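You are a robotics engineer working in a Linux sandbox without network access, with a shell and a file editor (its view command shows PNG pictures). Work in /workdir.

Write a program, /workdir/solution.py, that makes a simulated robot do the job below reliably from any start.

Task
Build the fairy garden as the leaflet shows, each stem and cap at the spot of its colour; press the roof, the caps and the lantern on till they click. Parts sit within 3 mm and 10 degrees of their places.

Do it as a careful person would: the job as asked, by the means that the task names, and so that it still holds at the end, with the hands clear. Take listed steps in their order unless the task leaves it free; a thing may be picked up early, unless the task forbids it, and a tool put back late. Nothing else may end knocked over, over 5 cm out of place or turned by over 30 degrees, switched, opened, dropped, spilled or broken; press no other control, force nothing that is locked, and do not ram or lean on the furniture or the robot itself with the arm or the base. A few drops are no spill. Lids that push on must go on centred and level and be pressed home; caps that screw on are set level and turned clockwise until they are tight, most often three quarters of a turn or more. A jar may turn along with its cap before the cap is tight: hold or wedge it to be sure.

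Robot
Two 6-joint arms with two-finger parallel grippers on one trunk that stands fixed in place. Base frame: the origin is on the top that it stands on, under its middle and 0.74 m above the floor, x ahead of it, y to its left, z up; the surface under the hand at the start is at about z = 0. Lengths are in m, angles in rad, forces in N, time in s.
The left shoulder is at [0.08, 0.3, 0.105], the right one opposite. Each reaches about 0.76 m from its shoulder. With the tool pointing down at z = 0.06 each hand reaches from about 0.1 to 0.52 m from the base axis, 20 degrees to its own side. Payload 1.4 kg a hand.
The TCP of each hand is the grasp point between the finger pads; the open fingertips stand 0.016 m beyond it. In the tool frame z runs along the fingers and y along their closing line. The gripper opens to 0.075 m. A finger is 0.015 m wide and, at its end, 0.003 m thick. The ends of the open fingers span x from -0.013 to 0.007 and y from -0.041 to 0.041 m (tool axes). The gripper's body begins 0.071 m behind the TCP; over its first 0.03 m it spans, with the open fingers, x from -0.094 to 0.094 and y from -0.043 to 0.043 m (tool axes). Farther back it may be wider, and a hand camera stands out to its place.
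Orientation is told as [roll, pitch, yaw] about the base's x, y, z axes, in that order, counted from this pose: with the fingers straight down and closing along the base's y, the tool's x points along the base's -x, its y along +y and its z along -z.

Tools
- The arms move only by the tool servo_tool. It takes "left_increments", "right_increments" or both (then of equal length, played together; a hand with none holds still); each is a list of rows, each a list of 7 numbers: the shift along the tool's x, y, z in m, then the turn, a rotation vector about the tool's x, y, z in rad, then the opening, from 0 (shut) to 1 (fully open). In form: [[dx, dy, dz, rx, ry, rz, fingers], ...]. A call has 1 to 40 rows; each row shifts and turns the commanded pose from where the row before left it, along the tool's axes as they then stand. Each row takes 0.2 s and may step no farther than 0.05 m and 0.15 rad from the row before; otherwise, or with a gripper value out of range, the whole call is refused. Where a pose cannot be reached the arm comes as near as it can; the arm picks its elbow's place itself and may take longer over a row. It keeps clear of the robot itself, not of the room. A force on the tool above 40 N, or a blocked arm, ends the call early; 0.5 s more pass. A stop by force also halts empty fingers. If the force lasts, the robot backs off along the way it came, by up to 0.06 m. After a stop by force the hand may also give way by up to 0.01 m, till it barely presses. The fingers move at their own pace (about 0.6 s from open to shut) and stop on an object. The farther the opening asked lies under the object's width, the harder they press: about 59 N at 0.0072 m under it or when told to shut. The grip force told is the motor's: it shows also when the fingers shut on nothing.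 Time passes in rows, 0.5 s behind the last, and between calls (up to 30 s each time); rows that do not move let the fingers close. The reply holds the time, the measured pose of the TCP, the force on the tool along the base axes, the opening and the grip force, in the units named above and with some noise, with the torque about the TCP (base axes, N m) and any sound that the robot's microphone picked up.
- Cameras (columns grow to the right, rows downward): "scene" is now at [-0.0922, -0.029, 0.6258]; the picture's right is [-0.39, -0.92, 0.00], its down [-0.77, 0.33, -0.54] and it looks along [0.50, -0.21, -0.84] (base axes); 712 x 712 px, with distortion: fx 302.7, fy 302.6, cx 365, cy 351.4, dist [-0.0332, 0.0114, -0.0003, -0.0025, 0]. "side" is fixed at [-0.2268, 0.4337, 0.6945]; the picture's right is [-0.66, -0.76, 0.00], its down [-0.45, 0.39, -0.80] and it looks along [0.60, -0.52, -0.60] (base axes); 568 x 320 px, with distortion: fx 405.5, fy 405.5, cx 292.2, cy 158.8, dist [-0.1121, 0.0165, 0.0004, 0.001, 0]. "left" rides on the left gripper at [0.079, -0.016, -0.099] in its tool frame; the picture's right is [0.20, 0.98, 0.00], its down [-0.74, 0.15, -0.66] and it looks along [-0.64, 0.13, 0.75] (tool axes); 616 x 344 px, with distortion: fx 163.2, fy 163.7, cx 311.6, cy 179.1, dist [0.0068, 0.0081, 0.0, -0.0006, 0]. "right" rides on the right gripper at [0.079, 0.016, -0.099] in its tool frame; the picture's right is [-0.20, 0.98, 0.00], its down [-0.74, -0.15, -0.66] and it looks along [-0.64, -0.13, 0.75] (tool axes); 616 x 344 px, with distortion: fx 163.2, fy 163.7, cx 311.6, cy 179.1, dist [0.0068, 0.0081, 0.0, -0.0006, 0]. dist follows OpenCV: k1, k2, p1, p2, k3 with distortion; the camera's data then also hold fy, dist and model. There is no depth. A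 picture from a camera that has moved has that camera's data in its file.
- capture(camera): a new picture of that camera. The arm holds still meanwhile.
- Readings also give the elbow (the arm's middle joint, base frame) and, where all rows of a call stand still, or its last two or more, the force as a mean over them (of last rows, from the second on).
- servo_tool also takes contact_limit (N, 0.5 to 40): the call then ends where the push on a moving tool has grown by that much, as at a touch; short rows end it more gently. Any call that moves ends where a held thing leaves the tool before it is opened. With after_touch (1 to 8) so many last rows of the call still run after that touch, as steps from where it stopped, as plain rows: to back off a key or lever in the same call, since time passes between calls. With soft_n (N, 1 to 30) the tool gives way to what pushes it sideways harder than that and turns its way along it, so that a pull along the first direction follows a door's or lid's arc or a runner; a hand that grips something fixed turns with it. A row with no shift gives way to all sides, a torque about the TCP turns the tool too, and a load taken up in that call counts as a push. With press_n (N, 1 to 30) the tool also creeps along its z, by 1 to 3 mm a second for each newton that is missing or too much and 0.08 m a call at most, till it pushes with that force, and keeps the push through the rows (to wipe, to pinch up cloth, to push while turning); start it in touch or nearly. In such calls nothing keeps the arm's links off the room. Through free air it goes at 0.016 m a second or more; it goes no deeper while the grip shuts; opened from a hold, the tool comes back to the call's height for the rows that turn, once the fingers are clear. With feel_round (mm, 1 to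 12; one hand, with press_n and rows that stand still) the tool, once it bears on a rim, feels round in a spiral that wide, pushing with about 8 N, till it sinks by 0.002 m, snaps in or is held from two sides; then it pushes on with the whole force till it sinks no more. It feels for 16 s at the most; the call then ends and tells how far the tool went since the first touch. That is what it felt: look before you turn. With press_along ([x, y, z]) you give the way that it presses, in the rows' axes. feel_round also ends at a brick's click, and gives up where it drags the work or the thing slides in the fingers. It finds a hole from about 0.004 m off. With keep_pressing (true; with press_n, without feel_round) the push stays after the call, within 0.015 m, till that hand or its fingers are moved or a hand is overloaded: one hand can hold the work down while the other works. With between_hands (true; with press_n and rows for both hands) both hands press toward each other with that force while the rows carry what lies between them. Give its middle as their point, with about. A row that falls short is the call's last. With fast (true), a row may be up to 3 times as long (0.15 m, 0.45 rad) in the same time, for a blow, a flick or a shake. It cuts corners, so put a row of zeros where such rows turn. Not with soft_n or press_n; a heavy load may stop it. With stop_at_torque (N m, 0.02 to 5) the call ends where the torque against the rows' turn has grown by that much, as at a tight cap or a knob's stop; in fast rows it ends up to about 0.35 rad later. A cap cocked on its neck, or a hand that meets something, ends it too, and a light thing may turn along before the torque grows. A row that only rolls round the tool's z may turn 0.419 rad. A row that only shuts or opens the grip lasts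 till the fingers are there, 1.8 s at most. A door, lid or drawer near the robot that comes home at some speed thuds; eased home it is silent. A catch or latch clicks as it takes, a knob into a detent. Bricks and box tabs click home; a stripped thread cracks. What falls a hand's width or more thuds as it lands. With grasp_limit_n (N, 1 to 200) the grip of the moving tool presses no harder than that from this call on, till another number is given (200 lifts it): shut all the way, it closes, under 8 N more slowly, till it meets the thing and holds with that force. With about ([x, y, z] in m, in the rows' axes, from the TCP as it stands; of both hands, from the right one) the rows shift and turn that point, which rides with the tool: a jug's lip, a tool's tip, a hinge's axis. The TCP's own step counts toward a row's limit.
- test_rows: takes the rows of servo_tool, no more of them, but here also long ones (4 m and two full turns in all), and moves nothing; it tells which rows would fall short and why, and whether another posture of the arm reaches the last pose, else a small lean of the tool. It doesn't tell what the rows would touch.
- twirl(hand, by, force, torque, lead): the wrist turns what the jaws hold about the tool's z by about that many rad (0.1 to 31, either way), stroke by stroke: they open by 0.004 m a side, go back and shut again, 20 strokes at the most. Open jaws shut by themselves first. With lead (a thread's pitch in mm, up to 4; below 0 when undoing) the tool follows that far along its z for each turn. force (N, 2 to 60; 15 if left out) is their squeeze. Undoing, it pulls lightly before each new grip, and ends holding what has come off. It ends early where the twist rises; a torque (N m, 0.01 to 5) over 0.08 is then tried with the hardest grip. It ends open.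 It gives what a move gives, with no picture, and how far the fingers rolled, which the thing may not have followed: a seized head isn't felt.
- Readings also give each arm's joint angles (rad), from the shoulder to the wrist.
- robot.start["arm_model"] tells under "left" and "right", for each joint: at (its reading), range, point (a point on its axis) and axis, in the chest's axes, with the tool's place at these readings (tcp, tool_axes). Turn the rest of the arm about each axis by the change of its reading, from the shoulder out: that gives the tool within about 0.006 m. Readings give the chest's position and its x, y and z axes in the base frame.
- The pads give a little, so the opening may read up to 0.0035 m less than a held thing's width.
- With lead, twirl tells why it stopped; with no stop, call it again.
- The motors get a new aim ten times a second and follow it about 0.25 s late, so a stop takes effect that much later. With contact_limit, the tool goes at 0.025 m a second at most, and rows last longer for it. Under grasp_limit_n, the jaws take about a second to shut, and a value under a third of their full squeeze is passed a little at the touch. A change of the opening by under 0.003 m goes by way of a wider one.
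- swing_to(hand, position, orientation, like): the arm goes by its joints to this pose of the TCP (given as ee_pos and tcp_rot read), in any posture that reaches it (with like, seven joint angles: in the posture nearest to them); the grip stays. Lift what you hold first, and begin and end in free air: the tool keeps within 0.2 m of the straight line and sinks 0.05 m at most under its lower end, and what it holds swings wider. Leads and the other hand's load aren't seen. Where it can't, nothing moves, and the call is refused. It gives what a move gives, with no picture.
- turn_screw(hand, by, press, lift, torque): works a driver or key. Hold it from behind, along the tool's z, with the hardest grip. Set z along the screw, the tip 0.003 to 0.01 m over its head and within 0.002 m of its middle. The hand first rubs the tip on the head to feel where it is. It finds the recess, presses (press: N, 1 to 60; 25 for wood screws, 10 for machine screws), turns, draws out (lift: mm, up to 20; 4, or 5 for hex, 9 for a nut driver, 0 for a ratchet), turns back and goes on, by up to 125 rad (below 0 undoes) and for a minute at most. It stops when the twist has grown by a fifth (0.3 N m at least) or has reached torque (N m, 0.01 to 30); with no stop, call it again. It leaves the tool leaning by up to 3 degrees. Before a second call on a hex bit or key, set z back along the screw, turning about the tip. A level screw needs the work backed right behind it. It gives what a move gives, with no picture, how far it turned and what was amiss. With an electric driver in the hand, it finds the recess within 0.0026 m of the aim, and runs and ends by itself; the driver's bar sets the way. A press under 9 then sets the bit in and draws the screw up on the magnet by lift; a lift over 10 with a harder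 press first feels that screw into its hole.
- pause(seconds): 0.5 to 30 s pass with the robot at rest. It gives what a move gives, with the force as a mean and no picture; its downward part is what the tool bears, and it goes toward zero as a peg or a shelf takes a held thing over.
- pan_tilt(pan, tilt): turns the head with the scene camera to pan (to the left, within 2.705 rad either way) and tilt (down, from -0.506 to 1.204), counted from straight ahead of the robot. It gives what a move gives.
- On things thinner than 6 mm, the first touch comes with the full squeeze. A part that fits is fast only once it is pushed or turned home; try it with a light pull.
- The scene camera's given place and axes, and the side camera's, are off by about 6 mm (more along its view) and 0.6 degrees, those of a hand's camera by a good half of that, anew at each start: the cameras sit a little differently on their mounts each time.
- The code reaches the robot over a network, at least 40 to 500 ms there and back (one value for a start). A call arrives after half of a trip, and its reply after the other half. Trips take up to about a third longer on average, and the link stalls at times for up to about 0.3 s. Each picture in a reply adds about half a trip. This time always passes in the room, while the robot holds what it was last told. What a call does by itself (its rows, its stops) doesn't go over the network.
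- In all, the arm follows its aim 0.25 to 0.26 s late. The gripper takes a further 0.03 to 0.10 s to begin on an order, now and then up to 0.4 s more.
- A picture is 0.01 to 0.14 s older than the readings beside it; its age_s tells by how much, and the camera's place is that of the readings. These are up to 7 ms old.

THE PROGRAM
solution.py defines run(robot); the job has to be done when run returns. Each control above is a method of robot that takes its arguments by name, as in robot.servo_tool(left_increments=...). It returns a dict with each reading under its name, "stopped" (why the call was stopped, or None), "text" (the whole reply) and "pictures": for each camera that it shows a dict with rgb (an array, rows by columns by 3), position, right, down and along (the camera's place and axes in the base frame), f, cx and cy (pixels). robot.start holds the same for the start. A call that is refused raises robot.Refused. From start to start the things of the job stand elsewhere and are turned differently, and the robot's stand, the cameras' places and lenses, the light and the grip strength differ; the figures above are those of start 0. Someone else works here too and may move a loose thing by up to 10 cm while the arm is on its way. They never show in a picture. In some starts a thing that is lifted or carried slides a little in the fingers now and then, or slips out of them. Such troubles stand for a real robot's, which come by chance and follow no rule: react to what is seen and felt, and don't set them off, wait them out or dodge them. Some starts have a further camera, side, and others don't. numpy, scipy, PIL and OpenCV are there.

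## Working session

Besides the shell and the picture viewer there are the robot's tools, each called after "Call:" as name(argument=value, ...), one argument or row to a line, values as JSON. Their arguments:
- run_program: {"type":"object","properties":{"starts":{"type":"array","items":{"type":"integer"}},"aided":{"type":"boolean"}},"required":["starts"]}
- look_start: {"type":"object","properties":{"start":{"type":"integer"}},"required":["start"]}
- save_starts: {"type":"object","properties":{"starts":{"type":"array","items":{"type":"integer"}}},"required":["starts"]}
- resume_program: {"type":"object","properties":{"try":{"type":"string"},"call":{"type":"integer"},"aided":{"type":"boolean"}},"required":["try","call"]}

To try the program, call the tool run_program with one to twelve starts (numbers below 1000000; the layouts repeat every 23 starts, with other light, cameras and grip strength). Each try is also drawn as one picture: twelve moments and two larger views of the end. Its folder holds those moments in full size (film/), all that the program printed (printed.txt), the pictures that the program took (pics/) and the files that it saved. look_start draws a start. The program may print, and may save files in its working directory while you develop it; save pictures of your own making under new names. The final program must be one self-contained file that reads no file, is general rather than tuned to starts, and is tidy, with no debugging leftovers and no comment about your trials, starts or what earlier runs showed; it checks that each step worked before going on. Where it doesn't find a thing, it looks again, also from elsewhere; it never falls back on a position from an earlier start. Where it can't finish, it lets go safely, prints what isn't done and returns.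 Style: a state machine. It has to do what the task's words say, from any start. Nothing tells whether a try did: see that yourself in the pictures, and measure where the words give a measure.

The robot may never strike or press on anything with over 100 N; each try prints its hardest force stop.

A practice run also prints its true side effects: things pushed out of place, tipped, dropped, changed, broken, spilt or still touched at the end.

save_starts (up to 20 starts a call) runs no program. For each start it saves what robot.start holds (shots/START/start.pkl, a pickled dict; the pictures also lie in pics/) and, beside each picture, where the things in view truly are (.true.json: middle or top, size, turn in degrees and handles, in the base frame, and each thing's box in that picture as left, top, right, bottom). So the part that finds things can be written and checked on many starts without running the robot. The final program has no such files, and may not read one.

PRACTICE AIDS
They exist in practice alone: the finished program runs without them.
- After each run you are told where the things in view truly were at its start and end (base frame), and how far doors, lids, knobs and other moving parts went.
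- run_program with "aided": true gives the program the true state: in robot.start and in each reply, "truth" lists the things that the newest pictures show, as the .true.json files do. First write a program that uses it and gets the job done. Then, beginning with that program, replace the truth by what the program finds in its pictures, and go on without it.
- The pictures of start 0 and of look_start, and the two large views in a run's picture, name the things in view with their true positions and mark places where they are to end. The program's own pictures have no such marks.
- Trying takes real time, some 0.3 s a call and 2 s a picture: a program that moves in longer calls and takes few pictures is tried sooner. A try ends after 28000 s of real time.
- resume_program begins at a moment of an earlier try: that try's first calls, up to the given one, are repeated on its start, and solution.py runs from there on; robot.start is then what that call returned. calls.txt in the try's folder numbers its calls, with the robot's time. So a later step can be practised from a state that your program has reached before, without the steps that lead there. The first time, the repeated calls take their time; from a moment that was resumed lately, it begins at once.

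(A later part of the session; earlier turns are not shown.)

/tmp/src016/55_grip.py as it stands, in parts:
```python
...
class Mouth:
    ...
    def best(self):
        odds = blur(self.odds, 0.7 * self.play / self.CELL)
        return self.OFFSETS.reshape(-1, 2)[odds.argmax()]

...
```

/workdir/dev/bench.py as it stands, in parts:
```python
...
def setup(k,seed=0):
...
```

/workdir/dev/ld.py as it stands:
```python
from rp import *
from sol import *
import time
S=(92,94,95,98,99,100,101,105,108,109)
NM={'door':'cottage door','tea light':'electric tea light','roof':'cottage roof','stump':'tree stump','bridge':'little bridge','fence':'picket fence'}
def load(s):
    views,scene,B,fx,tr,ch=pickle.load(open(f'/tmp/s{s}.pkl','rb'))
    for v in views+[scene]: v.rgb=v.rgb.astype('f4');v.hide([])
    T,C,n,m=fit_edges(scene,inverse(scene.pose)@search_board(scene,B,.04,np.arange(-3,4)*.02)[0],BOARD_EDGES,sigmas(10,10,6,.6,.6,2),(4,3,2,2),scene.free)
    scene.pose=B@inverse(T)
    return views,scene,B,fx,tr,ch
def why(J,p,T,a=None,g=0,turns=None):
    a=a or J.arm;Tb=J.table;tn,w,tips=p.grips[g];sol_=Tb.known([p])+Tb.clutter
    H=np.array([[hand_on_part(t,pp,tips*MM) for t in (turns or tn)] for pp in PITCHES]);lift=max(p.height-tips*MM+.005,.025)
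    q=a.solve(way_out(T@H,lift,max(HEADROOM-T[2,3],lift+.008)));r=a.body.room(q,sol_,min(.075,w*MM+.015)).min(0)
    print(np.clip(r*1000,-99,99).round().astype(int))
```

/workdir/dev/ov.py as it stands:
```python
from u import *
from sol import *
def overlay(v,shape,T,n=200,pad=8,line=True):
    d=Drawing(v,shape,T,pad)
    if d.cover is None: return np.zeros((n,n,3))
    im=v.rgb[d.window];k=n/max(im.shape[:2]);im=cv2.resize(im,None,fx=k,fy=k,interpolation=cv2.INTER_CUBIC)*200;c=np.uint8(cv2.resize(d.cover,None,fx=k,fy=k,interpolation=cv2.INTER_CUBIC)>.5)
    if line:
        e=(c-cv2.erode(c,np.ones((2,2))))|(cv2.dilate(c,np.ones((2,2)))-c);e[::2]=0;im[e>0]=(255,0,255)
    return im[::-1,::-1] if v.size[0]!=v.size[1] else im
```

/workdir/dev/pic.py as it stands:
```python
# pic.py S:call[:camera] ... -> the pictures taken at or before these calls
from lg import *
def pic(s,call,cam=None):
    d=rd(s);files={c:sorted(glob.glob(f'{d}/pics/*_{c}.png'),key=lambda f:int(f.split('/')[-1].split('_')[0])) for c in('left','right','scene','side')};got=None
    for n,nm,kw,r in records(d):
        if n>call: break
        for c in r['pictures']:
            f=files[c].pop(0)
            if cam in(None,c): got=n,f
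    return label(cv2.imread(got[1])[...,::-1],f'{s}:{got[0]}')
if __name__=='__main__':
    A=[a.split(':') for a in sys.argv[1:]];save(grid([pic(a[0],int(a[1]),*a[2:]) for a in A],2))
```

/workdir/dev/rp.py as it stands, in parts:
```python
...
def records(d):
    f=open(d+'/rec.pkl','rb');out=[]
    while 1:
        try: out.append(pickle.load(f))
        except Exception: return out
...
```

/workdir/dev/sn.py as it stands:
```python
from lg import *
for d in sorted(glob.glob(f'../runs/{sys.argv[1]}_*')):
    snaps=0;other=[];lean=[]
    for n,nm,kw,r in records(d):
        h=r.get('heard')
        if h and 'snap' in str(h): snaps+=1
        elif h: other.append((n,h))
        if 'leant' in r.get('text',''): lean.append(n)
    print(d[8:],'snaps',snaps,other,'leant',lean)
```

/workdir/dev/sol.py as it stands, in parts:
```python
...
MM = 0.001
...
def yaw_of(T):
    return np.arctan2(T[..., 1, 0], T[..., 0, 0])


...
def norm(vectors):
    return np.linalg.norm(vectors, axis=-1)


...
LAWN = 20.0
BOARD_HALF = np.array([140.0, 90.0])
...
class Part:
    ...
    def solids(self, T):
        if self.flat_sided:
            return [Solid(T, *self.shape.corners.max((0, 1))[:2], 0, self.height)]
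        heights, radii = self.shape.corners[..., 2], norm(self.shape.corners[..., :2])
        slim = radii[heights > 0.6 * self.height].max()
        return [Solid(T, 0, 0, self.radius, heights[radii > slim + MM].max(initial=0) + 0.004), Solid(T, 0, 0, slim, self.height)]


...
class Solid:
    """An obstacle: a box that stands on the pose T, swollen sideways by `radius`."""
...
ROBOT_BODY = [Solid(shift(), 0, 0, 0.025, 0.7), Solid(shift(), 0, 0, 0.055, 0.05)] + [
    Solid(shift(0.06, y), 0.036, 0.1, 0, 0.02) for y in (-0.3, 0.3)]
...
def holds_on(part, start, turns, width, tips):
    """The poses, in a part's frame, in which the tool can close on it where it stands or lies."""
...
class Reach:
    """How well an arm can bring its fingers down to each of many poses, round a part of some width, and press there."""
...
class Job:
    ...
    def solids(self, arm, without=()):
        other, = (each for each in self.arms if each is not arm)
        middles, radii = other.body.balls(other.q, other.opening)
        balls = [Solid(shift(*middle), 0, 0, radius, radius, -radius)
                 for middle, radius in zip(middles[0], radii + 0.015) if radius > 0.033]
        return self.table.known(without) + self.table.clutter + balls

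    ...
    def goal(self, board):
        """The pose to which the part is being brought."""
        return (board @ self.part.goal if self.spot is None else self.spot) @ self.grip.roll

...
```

```bash
cd /workdir/dev && export OMP_NUM_THREADS=1 OPENBLAS_NUM_THREADS=1 && python3 sn.py 024; python3 mv.py 024;  python3 lg.py 194 fence | cut -c1-1500; python3 lg.py 190 | cut -c1-3000; cat ../src/46_body.py; sed -n 1,100p ../src/20_chain.py
```

```text
024_start186 snaps 5 [] leant []
024_start187 snaps 5 [] leant []
024_start188 snaps 5 [] leant []
024_start189 snaps 5 [] leant []
024_start190 snaps 5 [] leant []
024_start191 snaps 5 [] leant []
024_start192 snaps 5 [] leant []
024_start193 snaps 5 [] leant []
024_start194 snaps 5 [] leant []
024_start195 snaps 5 [] leant []
024_start196 snaps 5 [] leant []
024_start197 snaps 5 [] leant []
024_start186 []
024_start187 ['little bridge 569-580 172mm yaw213 tilt0']
024_start188 ['lower storey 109-116 8mm yaw5 tilt0']
024_start189 []
024_start190 ['upper storey 151-162 60mm yaw0 tilt0', 'little bridge 559-569 154mm yaw-24 tilt0']
024_start191 ['chimney pot 223-233 55mm yaw-5 tilt0']
024_start192 []
024_start193 []
024_start194 ['garden base 9-11 57mm yaw1 tilt0']
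024_start195 ['upper storey 131-142 84mm yaw-3 tilt0']
024_start196 []
024_start197 []
024_start194 
524 fence r s-17 p-0.40 t90 r6/5 G o42.9(-0.8 0.2 -0.8|0.0 0.3 0.4) M532 q1.11(2.5 0.2 -0.2|-0.0 -0.0 0.0) M536 q1.50(1.3 -0.1 -0.4|-0.1 -0.0 0.0) L536 q1.50(1.3 -0.1 -0.6|-0.1 -0.8 0.0) M542 q1.49(0.1 0.0 0.0|-0.0 -0.0 0.0) 1.9<0.4,-0.4> 5.6<0.4,-0.4> F5/1.2 F10/-0.0 M551 q1.47(0.1 0.0 -0.2|-0.0 0.0 0.0) S(0.5 1.4 0.2)c1.0 V q1.30(0.5 -0.1 0.0|-0.1 0.0 1.1) !555 make_room no way to grip it
556 fence r s-11 p-0.45 t180 r9/9 STOP G o4.1(-0.1 -0.5 0.8|0.4 0.4 0.0) M566 q1.09(1.9 0.4 -0.2|0.0 -0.0 -0.0)
575 fence r s-14 p0.45 t0 r9/4 G o4.1(0.5 -0.5 -0.6|0.1 0.2 -0.1) M583 q0.78(1.4 0.1 -0.2|-0.0 -0.0 -0.0) M586 q1.05(-0.6 0.1 -0.1|-0.0 0.0 -0.0) L586 q1.00(-0.1 0.0 -0.8|-0.0 2.5 0.0) M592 q1.12(0.0 0.0 -0.0|-0.0 0.0 -0.0) 1.3<-0.2,-0.2>t(-3.8 0.1 -0.9)c0.0 3.0<-0.4,-0.5> 4.4<-0.4,-0.5>t(0.2 0.1 -4.7)c1.0 F5/2.1 F10/0.6 M610 q1.01(0.2 0.0 -0.0|-0.0 0.0 0.0) S(0.4 -0.1 2.6)c0.4 -2.1<2.9,2.7>t(3.8 3.4 1.8)c0.0 2.7<0.5,-0.0> 3.2<0.5,-0.0>t(-4.7 0.1 -1.5)c0.0 1.1<-0.4,-0.5>t(-0.1 -0.1 -0.9)c0.0 1.2<-0.0,-0.6>t(0.1 -0.0 -1.4)c0.1 1.2<0.8,-0.1>t(0.4 0.0 -2.0)c0.3 4.2<0.6,-0.1> 3.5<0.6,-0.1>t(0.2 0.2 -4.3)c1.0 F5/2.4 F10/0.9 M667 q1.04(0.0 -0.0 -0.0|-0.0 0.0 0.0) S(0.7 0.4 3.0)c0.1 1.3<0.3,0.3>t(0.5 0.1 -1.4)c0.1 1.0<0.3,0.4>t(-0.2 0.3 -1.6)c0.0 4.3<0.1,0.3> 3.8<0.1,0.3>t(0.2 1.0 -4.5)c1.0 F5/2.4 F10/1.0 M698 q1.05(-0.0 -0.0 -0.0|-0.0 0.0 0.0) S(0.5 0.7 2.6)c0.1 -2.5<0.3,1.1>t(0.5 2.4 2.0)c0.0 3.5<0.1,0.5> 4.4<0.1,0.5>t(-6.3 -0.2 -1.8)c0.1 0.7<0.4,0.7>t(-0.2 1.1 -1.1)c0.0 4.0<0.2,0.4> 3.6<0.2,0.4>t(0.4 0.8 -4.6)c1.0 F5/2.3 F10/0.8 M742 q1.06(0.0 0.0 -0.0|-0.0 0.0 -0.0) S(0.4 0.8 2.6)c0.5 -0.9<3.1,3.2>t(2.8 3.3 1.5)c0.0 3.3<-0.0,0.6> 4.2<-0.0,0.6>t(-6.1 0.4 -2.1)c0.5 F5/4.7 F10/2.8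 M763 q1.11(-0.1 0.0 -0.0|-0.0 0.0 -0.0) S(-6.4 0.7 5.1)c0.0 3.8<0.1,0.2> 3.4<0.1,0.2>t(0.1 0.5 -4.4)c1.0 F5/2.6 F10/1.1 M777 q1.04(0.1 0.0 -0.0|-0.0 0.0 -0.0) S(0.3 0.5 3.1)c0.0 4.0<0.4,0.5> 3.6<0.4,0.5>t(0.1 0.6 -4.6)c1.0 F5/2.3 F10/0.7 M793 q1.03(0.0 -0.0 -0.0|-0.0 0.0 0.0) S(0.7 0.6 2.4)c0.5 -1.4<2.6,3
834 fence r s-19 p0.45 t-0 r9/4 G o4.1(-0.3 -0.5 -1.1|0.2 -0.3 0.2) M840 q1.14(1.7 0.3 -0.3|-0.0 -0.0 -0.0) M844 q1.17(-0.2 -0.1 0.1|0.0 0.0 0.0) L844 q1.01(-1.6 -0.1 -0.1|-0.0 -1.5 0.0) M850 q1.07(0.0 0.0 -0.0|-0.0 0.0 -0.0) 1.5<-0.2,-0.2>t(-2.3 0.2 -1.3)c0.0 1.1<0.2,-0.1>t(0.2 0.3 -1.6)c0.1 1.3<-0.3,-0.4>t(0.3 1.1 -1.8)c0.0 3.5<-0.1,-0.6> 3.5<-0.1,-0.6>t(0.4 0.0 -4.4)c0.9 F5/2.5 F10/0.9 M884 q1.09(0.2 0.0 -0.0|-0.0 0.0 -0.0) S(0.7 0.1 2.8)c0.0 4.1<0.4,-0.4> 3.5<0.4,-0.4>t(0.3 0.1 -4.6)c1.0 F5/2.3 F10/0.8 M897 q1.08(0.0 0.0 -0.0|-0.0 0.0 -0.0) S(0.6 -0.0 2.5)c0.0 4.7<0.3,-0.5> F5/0.2 F10/-1.0 M910 q1.15(0.1 0.0 -0.0|-0.0 -0.0 -0.0) S(1.4 0.6 1.3)c0.7 V q1.03(-0.1 -0.2 -0.0|-0.0 -0.0 0.1) !921 make_room no way to grip it !930 make_room no way to grip it !939 make_room no way to grip it !948 make_room no way to grip it !957 make_room no way to grip it !966 make_room no way to grip it !975 make_room no way to grip it
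024_start190  | 43 door l s-12 p-0.05 t90 r8/9 | 61 door l s-8 p-0.10 t90 r8/9 3.4 9.4 F5/-2.5 | 89 tea light l s-6 p-0.15 t30 r9/9 5.9 F5/0.1 S(-0.1 0.8 0.5)c0.9 | 116 lower storey l s-7 p-0.15 t45 r9/8 | 118 lower storey l s-7 p-0.15 t45 r9/8 6.2 F5/-0.3 | 147 upper storey l s-7 p-0.30 t45 r9/9 | 149 upper storey l s-7 p-0.30 t45 r9/9 !158 grasp not gripped | 160 upper storey l s-8 p-0.15 t90 r9/9 [rev upper storey q-3.36 13mm] | 170 upper storey l s-9 p-0.30 t90 r9/9 | 173 upper storey l s-9 p-0.30 t90 r9/9 6.5 F5/0.4 S(0.6 -0.3 1.2)c0.9 | 200 roof l s-7 p-0.45 t75 r9/9 4.5 4.5 F7/3.2 F12/2.6 F18/1.9 F25/-7.0C | 231 chimney pot l s-9 p-0.45 t60 r7/5 2.6 9.3 F5/-1.6 | 258 lamp post r s-8 p0.00 t105 r9/9 6.0 F5/-0.6 | 289 tall stem r s-6 p-0.15 t120 r9/9 4.7 F5/0.1 | 319 medium stem r s-6 p-0.15 t105 r9/9 4.6 F5/-0.2 | 348 short stem r s-15 p-0.75 t-0 r9/9 4.8 F5/-0.9 | 381 lantern r s-8 p0.00 t120 r6/9 | 383 lantern r s-8 p-0.00 t60 r6/9 6.3 F7/-1.1C | 410 purple cap r s-7 p-0.15 t105 r4/9 5.6 F7/1.1 F12/0.1 F18/-1.8C | 437 yellow cap r s-8 p-0.15 t90 r4/9 6.6 F7/-0.9 F12/-2.1 F18/-4.0C | 466 blue cap r s-7 p-0.30 t75 r5/9 2.7 3.1 5.0 F7/-0.6 F12/-2.4 F18/-4.1C | 506 stump r s-12 p-0.60 t75 r3/9 3.1 4.4 2.3 4.8 F5/-1.0 | 551 bridge r s-7 p0.00 t-0 r9/9 STOP | 567 bridge r s-13 p-0.50 t180 r8/6 1.7 2.3 5.5 F5/0.0 F10/-1.4 | 606 fence l s-10 p0.15 t-0 r9/9 2.6 2.6 1.6 1.9 1.8 6.2 F5/-1.2 F10/-1.7 V q0.52(-2.8 0.4 -0.0|-0.1 -0.0 0.2) | 660 fence l s-7 p-0.10 t0 r9/9 1.1 2.5 2.5 F5/6.0 F10/-0.2 | 702 fence l s-13 p-0.40 t180 r5/9 1.8 1.9 1.3 0.9 1.4 1.5 1.6 1.8 2.0 2.0 1.7 1.7 1.8 1.7 0.8 1.1 1.0 1.6 1.7 0.6 1.8 1.7 1.5 1.6 1.5 1.4 1.0 0.8 1.7 1.8 6.6 F5/-1.2 S(2.0 -0.7 0.5)c0.9 V q1.10(2.0 0.8 -0.0|0.0 0.0 0.0) V q0.94(-2.1 0.2 -0.0|0.1 0.0 0.0) V q1.19(-0.0 -3.9 -0.0|0.1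 -0.1 -0.7) V q0.84(0.9 2.0 0.0|-0.0 -0.0 -0.0) V q0.70(-2.3 -0.1 -0.0|-0.0 -0.0 -2.5)


# ---------------------------------------------------------------- the arm's body

FULL_OPENING = 0.075
FINGERTIPS = np.array([(-6, 0, 16), (6, 0, 16)]) * MM
PAD = np.array([-0.001, 0, 0.01])

# Sections of a finger, from root to tip: z, least and most x, and the inner and outer face's y.
FINGER = np.array([(-68, -90, 8, 3, 22), (-53, -60, 8, 2, 21.5), (-38, -46, 7.5, 1, 14.8), (-15, -32, 7, 0, 5.8),
                   (0, -20, 6.5, 0, 3.6), (13, -8, 6, 0, 1.8), (15.5, -4.5, 4.5, 0, 1.3)])

# Balls that fill the links at the zero posture: link, x, z and radius.
LINK_BALLS = [(1, 80, z, 36) for z in (190, 235, 280, 325)] + [(2, 80, 375, 58), (2, 140, 425, 42)] + [
    (2, x, 429, 33) for x in (190, 235, 280)] + [(2, 325, 429, 42), (3, 360, 470, 34), (3, 399, 500, 38)]


def hand_shape(opening):
    """The fingers and the gripper's body, which hide a part of the hand camera's view."""
    faces = slab([-82, -40, -5], -101, -66, -43, 43, "finger") + slab([-76, -13], -135, -101, -31, 31, "finger")
    for side in (-1, 1):
        cuts = [np.array([(x, side * (opening / 2 / MM + y), z) for x, y in
                          ((back, inner), (front, inner), (front, outer), (back, outer))])[::side]
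                for z, back, front, inner, outer in [(-76, -80, 8, 0, 22), *FINGER]]
        faces += [(np.array([a[i - 1], a[i], b[i], b[i - 1]]), "finger") for a, b in zip(cuts, cuts[1:]) for i in range(4)]
    return Shape(faces)


def hand_balls(opening, sign):
    """Balls (x, y, z, radius) that fill the hand and the room it needs, in the tool's frame."""
    balls = []
    for z in (14, 7, 0, -8, -16, -25, -35, -45, -58):
        back, front, inner, outer = (np.interp(z, FINGER[:, 0], column) for column in FINGER[:, 1:].T)
        radius = max(outer - inner, 3) / 2
        balls += [(x, side * (opening / 2 / MM + inner + radius), z, radius + 2) for side in (-1, 1)
                  for x in np.linspace(back + radius, front - radius, int((front - back) / (8 + radius)) + 2)]
    balls += [(x, y, -79, 16) for x in range(-84, 1, 21) for y in (-33, -11, 11, 33)]
    balls += [(-44, 0, -110, 39), (-44, 0, -150, 39)]
    balls += [(-91, side * (opening / 2 / MM + 15), -61, 11) for side in (-1, 1)]
    balls += [(86 - 2 * a + 7.4 * b, sign * (17 + 9.8 * a + 1.5 * b), -108 + 6.6 * b, 20) for a in (-1, 1) for b in (-1, 1)]
    return np.array(balls) * MM


class Body:
    """Where the parts of an arm are, and ways for it between obstacles."""

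    LIFTS = np.array([(-0.12, 0, 0), (-0.3, 0, 0), (-0.3, 0.15, 0.1), (-0.15, -0.2, 0.15), (-0.6, 0.1, 0.1),
                      (-0.7, 0.5, 0.1), (0, -0.45, 0.1), (-0.45, -0.3, 0.2)])

    def __init__(self, chain):
        self.chain = chain
        self.random = np.random.default_rng(0)

    def balls(self, q, opening, load=None, as_read=False):
        """Middles (one row a posture) and radii of the balls of the links, the hand and what it holds."""
        q = np.reshape(q, (-1, 6))
        stand, true = (np.eye(4), q) if as_read else self.chain.real(q)
        links = self.chain.links(true)
        hand = hand_balls(opening, self.chain.sign)
        hand = hand if load is None else np.r_[hand, load]
        middles = [carry(stand @ links[link], np.array([[x * MM, self.chain.foot[1], z * MM]])) for link, x, z, _ in LINK_BALLS]
        middles.append(carry(stand @ links[-1] @ self.chain.tool, hand[:, :3]))
        return np.concatenate(middles, 1), np.r_[[(ball[3] + 6) * MM for ball in LINK_BALLS], hand[:, 3]]

    def own_room(self, q, opening):
        """The gap that is left in each posture before the robot stops the hand to keep it off itself."""
        middles, radii = self.balls(np.nan_to_num(q), opening, as_read=True)
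        radii[-6:] -= 0.011
        hand, upper = middles[:, len(LINK_BALLS):], unit(middles[:, 1:2] - middles[:, :1])
        offsets = hand - middles[:, :1] + 0.085 * upper
        along = np.clip((offsets * upper).sum(2, keepdims=True), 0, 0.215)
        other = Solid(shift(*self.chain.foot * [1, -1, 1]), 0, 0, 0.066, 0.16)
        gaps = np.minimum.reduce([norm(offsets) - 0.052, norm(offsets - along * upper) - 0.038,
                                  distances(hand, KEPT_CLEAR + [other], radii[len(LINK_BALLS):] + 0.03)])
        return (gaps - radii[len(LINK_BALLS):]).min(1).reshape(np.shape(q)[:-1])

    def room(self, q, solids, opening, load=None, enough=0.03):
        """The least gap round the arm in each posture; -1 where the joints can't get there."""
        shape, q = np.shape(q)[:-1], np.reshape(q, (-1, 6))
        gaps = np.full(len(q), -1.0)
        valid = np.flatnonzero(self.chain.margin(q) > 0.025)
        for first in range(0, len(valid), 60):
            some = valid[first:first + 60]
            middles, radii = self.balls(q[some], opening, load)
            middles += UP * 0.004
            gap = np.minimum(distances(middles, solids, radii + enough), middles[..., 2]) - radii
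            gaps[some] = np.minimum(gap.min(1), self.own_room(q[some], opening))
        return gaps.reshape(shape)

    def route(self, start, goal, solids, opening, load=None, wanted=0.012):
        """Postures that lead from start to goal by straight ways in joint space, or None."""
        lifts = np.pad(self.LIFTS, ((0, 0), (1, 2)))
        nodes = np.r_[[start, goal], start + lifts, goal + lifts, (start + goal) / 2 + lifts]
        nodes = np.r_[nodes, self.random.choice(nodes, 40) + self.random.normal(0, [0.3, 0.2, 0.2, 0.2, 0.3, 0.6], (40, 6))]
        nodes[2:] = np.clip(nodes[2:], self.chain.low + 0.06, self.chain.high - 0.06)
        nodes[0] = np.clip(start, self.chain.low + 0.03, self.chain.high - 0.03)
        gaps = self.room(nodes, solids, opening, load, wanted)
        nodes = nodes[(np.arange(len(nodes)) < 2) | (gaps > 0.8 * wanted)]
        lengths = norm((nodes[:, None] - nodes) * [0.35, 0.35, 0.3, 0.2, 0.17, 0.12])
        costs, tried = lengths + 0.03, set()
        for _ in range(60):
            total, before = dijkstra(costs, indices=0, return_predecessors=True)
            way = [1]
            while way[0]:
                way.insert(0, before[way[0]])
            new = [edge for edge in zip(way, way[1:]) if edge not in tried]
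            if not new:
                return list(nodes[way[1:]]) if total[1] < 100 else None
            for a, b in new:
                shares = np.linspace(0, 1, int(lengths[a, b] / 0.012) + 2)
                need = np.minimum.reduce([wanted + 0 * shares, gaps[0] + 0.2 * shares * lengths[a, b] + (a != 0),
                                          gaps[1] + 0.2 * (1 - shares) * lengths[a, b] + (b != 1)])
                gap = self.room(nodes[a] + shares[:, None] * (nodes[b] - nodes[a]), solids, opening, load, wanted)
                blocked = (gap < np.minimum(need - 0.003, 0.25 * wanted)).any()
                costs[a, b] += 100 * (max((need - gap).max() - 0.001, 0) + blocked)
                tried.add((a, b))
        return None


# ---------------------------------------------------------------- arm kinematics

class Chain:
    """The links of one arm as the motors read them, and how the real arm departs from that."""

    ZERO = np.array([0, 0, np.pi / 2, 0, np.pi / 2, 0])
    STIFFNESS = np.array([80, 80, 80, 10, 10, 10])
    # Expected size of each error: foot shift and tilt, joint zeros, sag, play, camera mount.
    SPREAD = np.r_[0.02, 0.02, 0.005, [0.02] * 2, 0.01, 0.015, 0.015, [0.03] * 3,
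                   0.002, 0.002, 0.008, 0.008, [0.001] * 6, [0.005] * 3, [0.01] * 3]
    USUAL = np.r_[np.zeros(15), [0.0013] * 6, np.zeros(6)]

    def __init__(self, side, ranges):
        self.sign = sign = 1 if side == "right" else -1
        y = -0.3 * sign
        self.points = np.array([[0.06, y, 0.064], [0.08, y, 0.105], [0.08, y, 0.369],
                                [0.325, y, 0.429], [0.399, y, 0.429], [0.399, y, 0.429]])
        self.axes = np.array([[0, 0, sign], [0, 1, 0], [0, 1, 0], [0, 1, 0],
                              [0, 0, -sign], [sign, 0, 0]], float)
        self.tool = pose(np.array([[0, 0, 1], [0, 1, 0], [-1, 0, 0]]), [0.5652, y, 0.385])
        self.foot = self.points[0] * [1, 1, 0]
        self.low, self.high = np.delete(np.array(ranges), 2, axis=0).T
        self.skews = [np.cross(np.eye(3), axis) for axis in self.axes]
        self.errors = self.USUAL.copy()
        self.mount, self.frame = np.eye(4), np.eye(4)

    def links(self, q):
        """How each link has moved from the zero posture; q may hold many postures."""
        q = np.asarray(q) - self.ZERO
        T, links = np.eye(4), []
        for i, (K, point) in enumerate(zip(self.skews, self.points)):
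            angle = q[..., i, None, None]
            R = np.eye(3) + np.sin(angle) * K + (1 - np.cos(angle)) * (K @ K)
            joint = np.zeros(q.shape[:-1] + (4, 4))
            joint[..., :3, :3], joint[..., :3, 3], joint[..., 3, 3] = R, point - R @ point, 1
            T = T @ joint
            links.append(T)
        return links

    def forward(self, q):
        return self.links(q)[-1] @ self.tool

    def joints(self, q):
        """Place and axis of each joint, and the tool's pose."""
        links = self.links(q)
        places = np.stack([T[..., :3, :3] @ p + T[..., :3, 3] for T, p in zip(links, self.points)], -2)
        axes = np.stack([T[..., :3, :3] @ a for T, a in zip(links, self.axes)], -2)
        return places, axes, links[-1] @ self.tool

    def jacobian(self, q, point=(0.0, 0.0, 0.0)):
        """Motion of a point of the tool, and the tool's turn, for each joint (base axes)."""
        places, axes, T = self.joints(q)
        return np.vstack([np.cross(axes, apply(T, point) - places).T, axes.T])

    def backward(self, T):
        """Joint angles for poses as read; NaN beyond the arm's length."""
        R = T[..., :3, :3]
        x, y, z = np.moveaxis(T[..., :3, 3] - R @ [0.044, 0, 0.1662] - self.foot, -1, 0)
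        swing = np.arctan2(y, x)
        cos, sin = np.cos(swing)[..., None], np.sin(swing)[..., None]
        ahead, across = cos * R[..., 0, :] + sin * R[..., 1, :], cos * R[..., 1, :] - sin * R[..., 0, :]
        pitch, aside = np.arctan2(-R[..., 2, 2], ahead[..., 2]), np.arcsin(np.clip(across[..., 2], -1, 1))
        out, up = np.hypot(x, y) - 0.02 - 0.074 * np.cos(pitch), z - 0.105 + 0.074 * np.sin(pitch)
        upper, fore = 0.264, np.hypot(0.245, 0.06)
        cosine = (out ** 2 + up ** 2 - upper ** 2 - fore ** 2) / (2 * upper * fore)
        bend = np.arccos(np.where(abs(cosine) < 0.98, cosine, np.nan))
        shoulder = np.arctan2(out, up) - np.arctan2(fore * np.sin(bend), upper + fore * cosine)
        elbow = bend + np.arctan2(0.06, 0.245)
        return np.stack([self.sign * swing, shoulder, elbow, pitch - shoulder - elbow + np.pi / 2,
                         np.pi / 2 - self.sign * aside, self.sign * np.arctan2(across[..., 0], across[..., 1])], -1)

    def margin(self, q):
        """Angle left to the nearest joint stop, or to the arm's full stretch."""
        stretch = 0.5 * (0.98 - np.cos(q[..., 2] - np.arctan2(0.06, 0.245)))
        return np.nan_to_num(np.minimum(np.minimum(q - self.low, self.high - q).min(-1), stretch), nan=-1.0)

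    def torques(self, q, force, share=1.0, point=(0.0, 0.0, 0.0)):
        """The joints' torques from a downward force, at this share of the way from the wrist to a point of the tool."""
        places, axes, T = self.joints(q)
        wrist = places[..., 4:5, :]
        levers = wrist + share * (carry(T, np.array([point])) - wrist) - places
        return force * (axes[..., 1] * levers[..., 0] - axes[..., 0] * levers[..., 1])

    def burden(self, q):
        """About the torque that the arm's weight puts on each joint."""
        return self.torques(q, 15, 0.3)

    def pressing(self, q, force, point=(0.0, 0.0, 0.0)):
        """The aims with which the soft joints press a point of the tool straight down."""
        return q + self.torques(q, force, point=point) / self.STIFFNESS

    def real(self, q, lag=0.0, errors=None):
        """True pose of the arm's stand and true joint angles; lag (-1 to 1) tells which way each joint last moved."""
        e = self.errors if errors is None else errors
        stand = self.frame @ shift(*self.foot) @ step(np.r_[e[:5], 0]) @ shift(*-self.foot)
        return stand, q + e[5:11] + np.r_[0, e[11:15], 0] * self.burden(q) - e[15:21] * lag

    def camera(self, q, lag=0.0, errors=None):
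```

```bash
cd /workdir/dev && export OMP_NUM_THREADS=1 OPENBLAS_NUM_THREADS=1 && cat > t73.py <<'EOF'
from lg import *
tot=0
for d in sorted(glob.glob('../runs/0*_*')):
    if int(d[8:11])<14 or not os.path.exists(d+'/rec.pkl'): continue
    last=None;tot+=1;tcp=[]
    for n,nm,kw,r in records(d):
        if 'right_ee_pos' in r: tcp.append(r['right_ee_pos'])
        b=[x for x in r.get('truth') or [] if x['name']=='garden base']
        if not b or nm not in('capture','start'): continue
        c=np.array(b[0]['centre'])
        if last and norm(c-last[1])>.003: print(d[8:],last[0],n,last[1],(c-last[1]).round(3),b[0]['yaw']-last[2],tcp[-2:],'%.0f s'%r.get('clock',0))
        last=n,c,b[0]['yaw']
print(tot)
EOF
python3 t73.py; python3 pic.py 194:0:scene 194:977:scene
```

```text
014_start19 1257 1269 [ 0.332 -0.285  0.015] [0.014 0.053 0.   ] 10.0 [[0.3246, -0.504, 0.0958], [0.3265, -0.502, 0.0987]] 0 s
019_start143 16 19 [ 0.346 -0.195  0.015] [ 0.046 -0.022  0.   ] 1.0 [[0.3116, -0.2854, 0.1458], [0.4082, -0.0844, 0.0955]] 0 s
022_start163 16 19 [ 0.293 -0.344  0.015] [-0.049  0.019  0.   ] -1.0 [[0.2289, -0.4287, 0.1443], [0.2195, -0.2824, 0.1069]] 0 s
024_start194 9 11 [ 0.267 -0.284  0.015] [-0.057 -0.002  0.   ] 1.0 [[0.1927, -0.3814, 0.1518], [0.2914, -0.377, 0.1002]] 0 s
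90
```

View /workdir/dev/a.png

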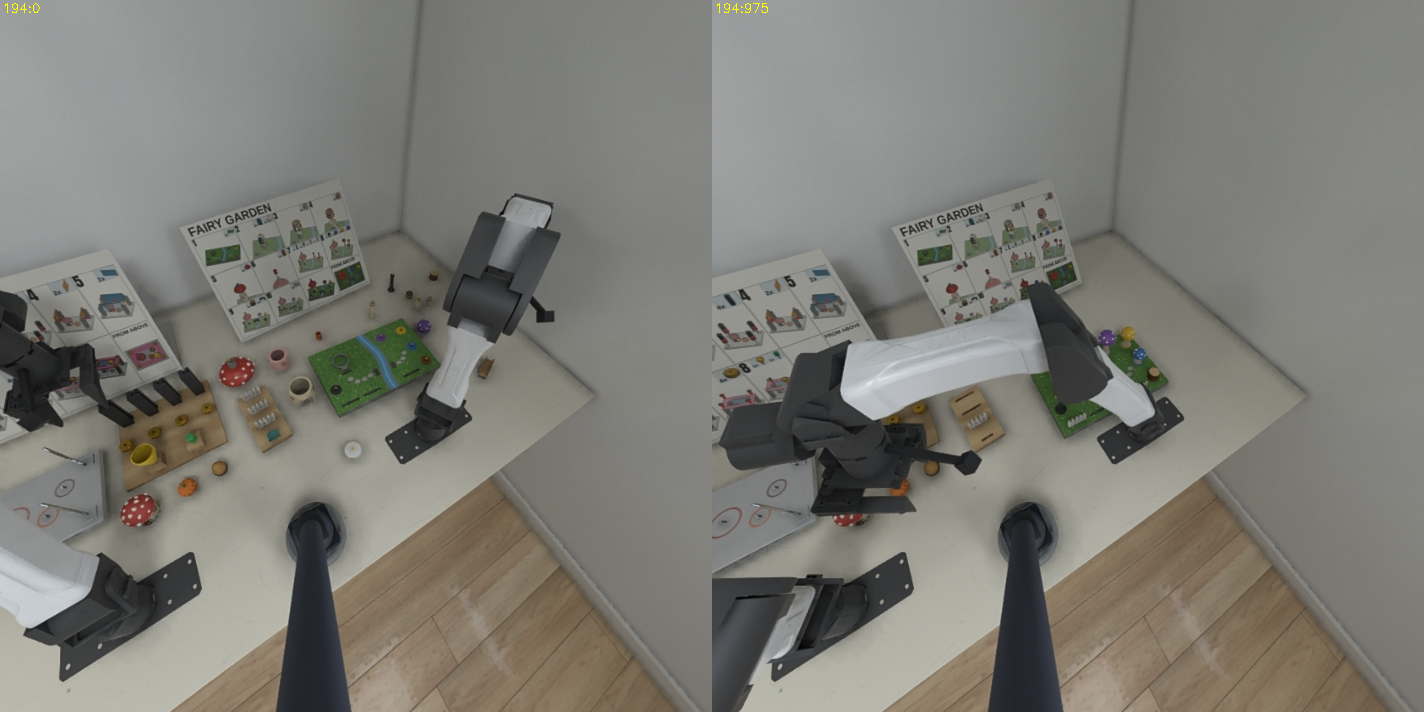

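```bash
cd /workdir/dev && export OMP_NUM_THREADS=1 OPENBLAS_NUM_THREADS=1 && cat > t74.py <<'EOF'
from bench import *
# place-only feasibility with the base moved: best Reach score at each goal, either arm
def best_place(J,p):
    T=J.table;best=-99,None
    for arm in J.arms:
        sol_=[*ROBOT_BODY,*T.fixtures.values(),Solid(T.board,*BOARD_HALF*MM,0,LAWN*MM)]+[s for o in T.parts if o.seat is not None for s in o.solids(T.board@o.seat)]
        for turns,w,tips in p.grips[:2]:
            H=holds_on(p,np.eye(4),turns,w*MM,tips*MM)
            if not len(H): continue
            R=Reach(arm,T.board@p.goal@H,w*MM,max(p.height-tips*MM+.005,.025),p.goal[2,3],sol_,14 if p.clicks else 5)
            s=R.score-3*abs(np.arcsin(H[:,2,0])+.05)
            if s.max()>best[0]: best=s.max(),arm.side[0]
    return best
for k in eval(sys.argv[1]):
    J,R=setup(k,0);T=J.table;B0=T.board.copy()
    for x in eval(sys.argv[2]):
        T.board=B0.copy();T.board[0,3]=x;out=''
        for p in T.parts: p.seat=None
        for p in T.parts:
            if p.name in('door','lamp post','lantern','stump','bridge','fence','chimney pot','roof','purple cap','yellow cap'):
                s,a=best_place(J,p)
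                if s<-8.5: out+=f' {p.name} {a} {s:.0f}'
            p.seat=p.goal
        d=min(norm((T.board@p.goal)[:2,3]-[.06,-.3]) for p in T.parts)
        print(k,'x0 %.3f y %.3f yaw %.0f'%(B0[0,3],B0[1,3],np.degrees(yaw_of(B0))),'x',x,'d %.3f'%d,out,flush=True)
EOF
(python3 t74.py "[10,1,7,3]" "[.2,.215,.23,.245,.26,.275,.39,.41]" > /tmp/a.txt & python3 t74.py "[2,8,13,14]" "[.2,.215,.23,.245,.26,.275,.39,.41]" > /tmp/b.txt; wait); cat /tmp/a.txt /tmp/b.txt
```

```text
10 x0 0.268 y -0.284 yaw -94 x 0.2 d 0.074  bridge None -99 fence None -99 fence r -11
10 x0 0.268 y -0.284 yaw -94 x 0.215 d 0.087  fence None -99
10 x0 0.268 y -0.284 yaw -94 x 0.23 d 0.101 
10 x0 0.268 y -0.284 yaw -94 x 0.245 d 0.115 
10 x0 0.268 y -0.284 yaw -94 x 0.26 d 0.129 
10 x0 0.268 y -0.284 yaw -94 x 0.275 d 0.143 
10 x0 0.268 y -0.284 yaw -94 x 0.39 d 0.256 
10 x0 0.268 y -0.284 yaw -94 x 0.41 d 0.275 
1 x0 0.259 y -0.284 yaw -91 x 0.2 d 0.078  bridge None -99 fence None -99 fence None -99
1 x0 0.259 y -0.284 yaw -91 x 0.215 d 0.091  fence None -99
1 x0 0.259 y -0.284 yaw -91 x 0.23 d 0.104 
1 x0 0.259 y -0.284 yaw -91 x 0.245 d 0.118 
1 x0 0.259 y -0.284 yaw -91 x 0.26 d 0.132 
1 x0 0.259 y -0.284 yaw -91 x 0.275 d 0.146 
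1 x0 0.259 y -0.284 yaw -91 x 0.39 d 0.258 
1 x0 0.259 y -0.284 yaw -91 x 0.41 d 0.278 
7 x0 0.258 y -0.339 yaw -92 x 0.2 d 0.069  fence None -99
7 x0 0.258 y -0.339 yaw -92 x 0.215 d 0.084  fence None -99
7 x0 0.258 y -0.339 yaw -92 x 0.23 d 0.098  fence None -99
7 x0 0.258 y -0.339 yaw -92 x 0.245 d 0.113  fence None -99
7 x0 0.258 y -0.339 yaw -92 x 0.26 d 0.128 
7 x0 0.258 y -0.339 yaw -92 x 0.275 d 0.143 
7 x0 0.258 y -0.339 yaw -92 x 0.39 d 0.258 
7 x0 0.258 y -0.339 yaw -92 x 0.41 d 0.278 
3 x0 0.308 y -0.082 yaw -83 x 0.2 d 0.135 
3 x0 0.308 y -0.082 yaw -83 x 0.215 d 0.146 
3 x0 0.308 y -0.082 yaw -83 x 0.23 d 0.158 
3 x0 0.308 y -0.082 yaw -83 x 0.245 d 0.170 
3 x0 0.308 y -0.082 yaw -83 x 0.26 d 0.182 
3 x0 0.308 y -0.082 yaw -83 x 0.275 d 0.195 
3 x0 0.308 y -0.082 yaw -83 x 0.39 d 0.300 
3 x0 0.308 y -0.082 yaw -83 x 0.41 d 0.319 
2 x0 0.293 y -0.346 yaw -86 x 0.2 d 0.063  fence None -99 fence None -99
2 x0 0.293 y -0.346 yaw -86 x 0.215 d 0.078  fence None -99
2 x0 0.293 y -0.346 yaw -86 x 0.23 d 0.093 
2 x0 0.293 y -0.346 yaw -86 x 0.245 d 0.108 
2 x0 0.293 y -0.346 yaw -86 x 0.26 d 0.123 
2 x0 0.293 y -0.346 yaw -86 x 0.275 d 0.138 
2 x0 0.293 y -0.346 yaw -86 x 0.39 d 0.253 
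2 x0 0.293 y -0.346 yaw -86 x 0.41 d 0.273 
8 x0 0.297 y -0.246 yaw -84 x 0.2 d 0.074  bridge None -99 fence None -99 fence None -99
8 x0 0.297 y -0.246 yaw -84 x 0.215 d 0.089  fence None -99 fence r -10
8 x0 0.297 y -0.246 yaw -84 x 0.23 d 0.103 
8 x0 0.297 y -0.246 yaw -84 x 0.245 d 0.118 
8 x0 0.297 y -0.246 yaw -84 x 0.26 d 0.133 
8 x0 0.297 y -0.246 yaw -84 x 0.275 d 0.148 
8 x0 0.297 y -0.246 yaw -84 x 0.39 d 0.263 
8 x0 0.297 y -0.246 yaw -84 x 0.41 d 0.283 
13 x0 0.318 y -0.381 yaw -82 x 0.2 d 0.054  fence None -99
13 x0 0.318 y -0.381 yaw -82 x 0.215 d 0.069  fence None -99
13 x0 0.318 y -0.381 yaw -82 x 0.23 d 0.084  fence None -99
13 x0 0.318 y -0.381 yaw -82 x 0.245 d 0.099  fence None -99
13 x0 0.318 y -0.381 yaw -82 x 0.26 d 0.114 
13 x0 0.318 y -0.381 yaw -82 x 0.275 d 0.129 
13 x0 0.318 y -0.381 yaw -82 x 0.39 d 0.243 
13 x0 0.318 y -0.381 yaw -82 x 0.41 d 0.263 
14 x0 0.343 y -0.190 yaw -78 x 0.2 d 0.088  fence None -99
14 x0 0.343 y -0.190 yaw -78 x 0.215 d 0.102  fence None -99
14 x0 0.343 y -0.190 yaw -78 x 0.23 d 0.116 
14 x0 0.343 y -0.190 yaw -78 x 0.245 d 0.130 
14 x0 0.343 y -0.190 yaw -78 x 0.26 d 0.145 
14 x0 0.343 y -0.190 yaw -78 x 0.275 d 0.159 
14 x0 0.343 y -0.190 yaw -78 x 0.39 d 0.273 
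14 x0 0.343 y -0.190 yaw -78 x 0.41 d 0.293 
```

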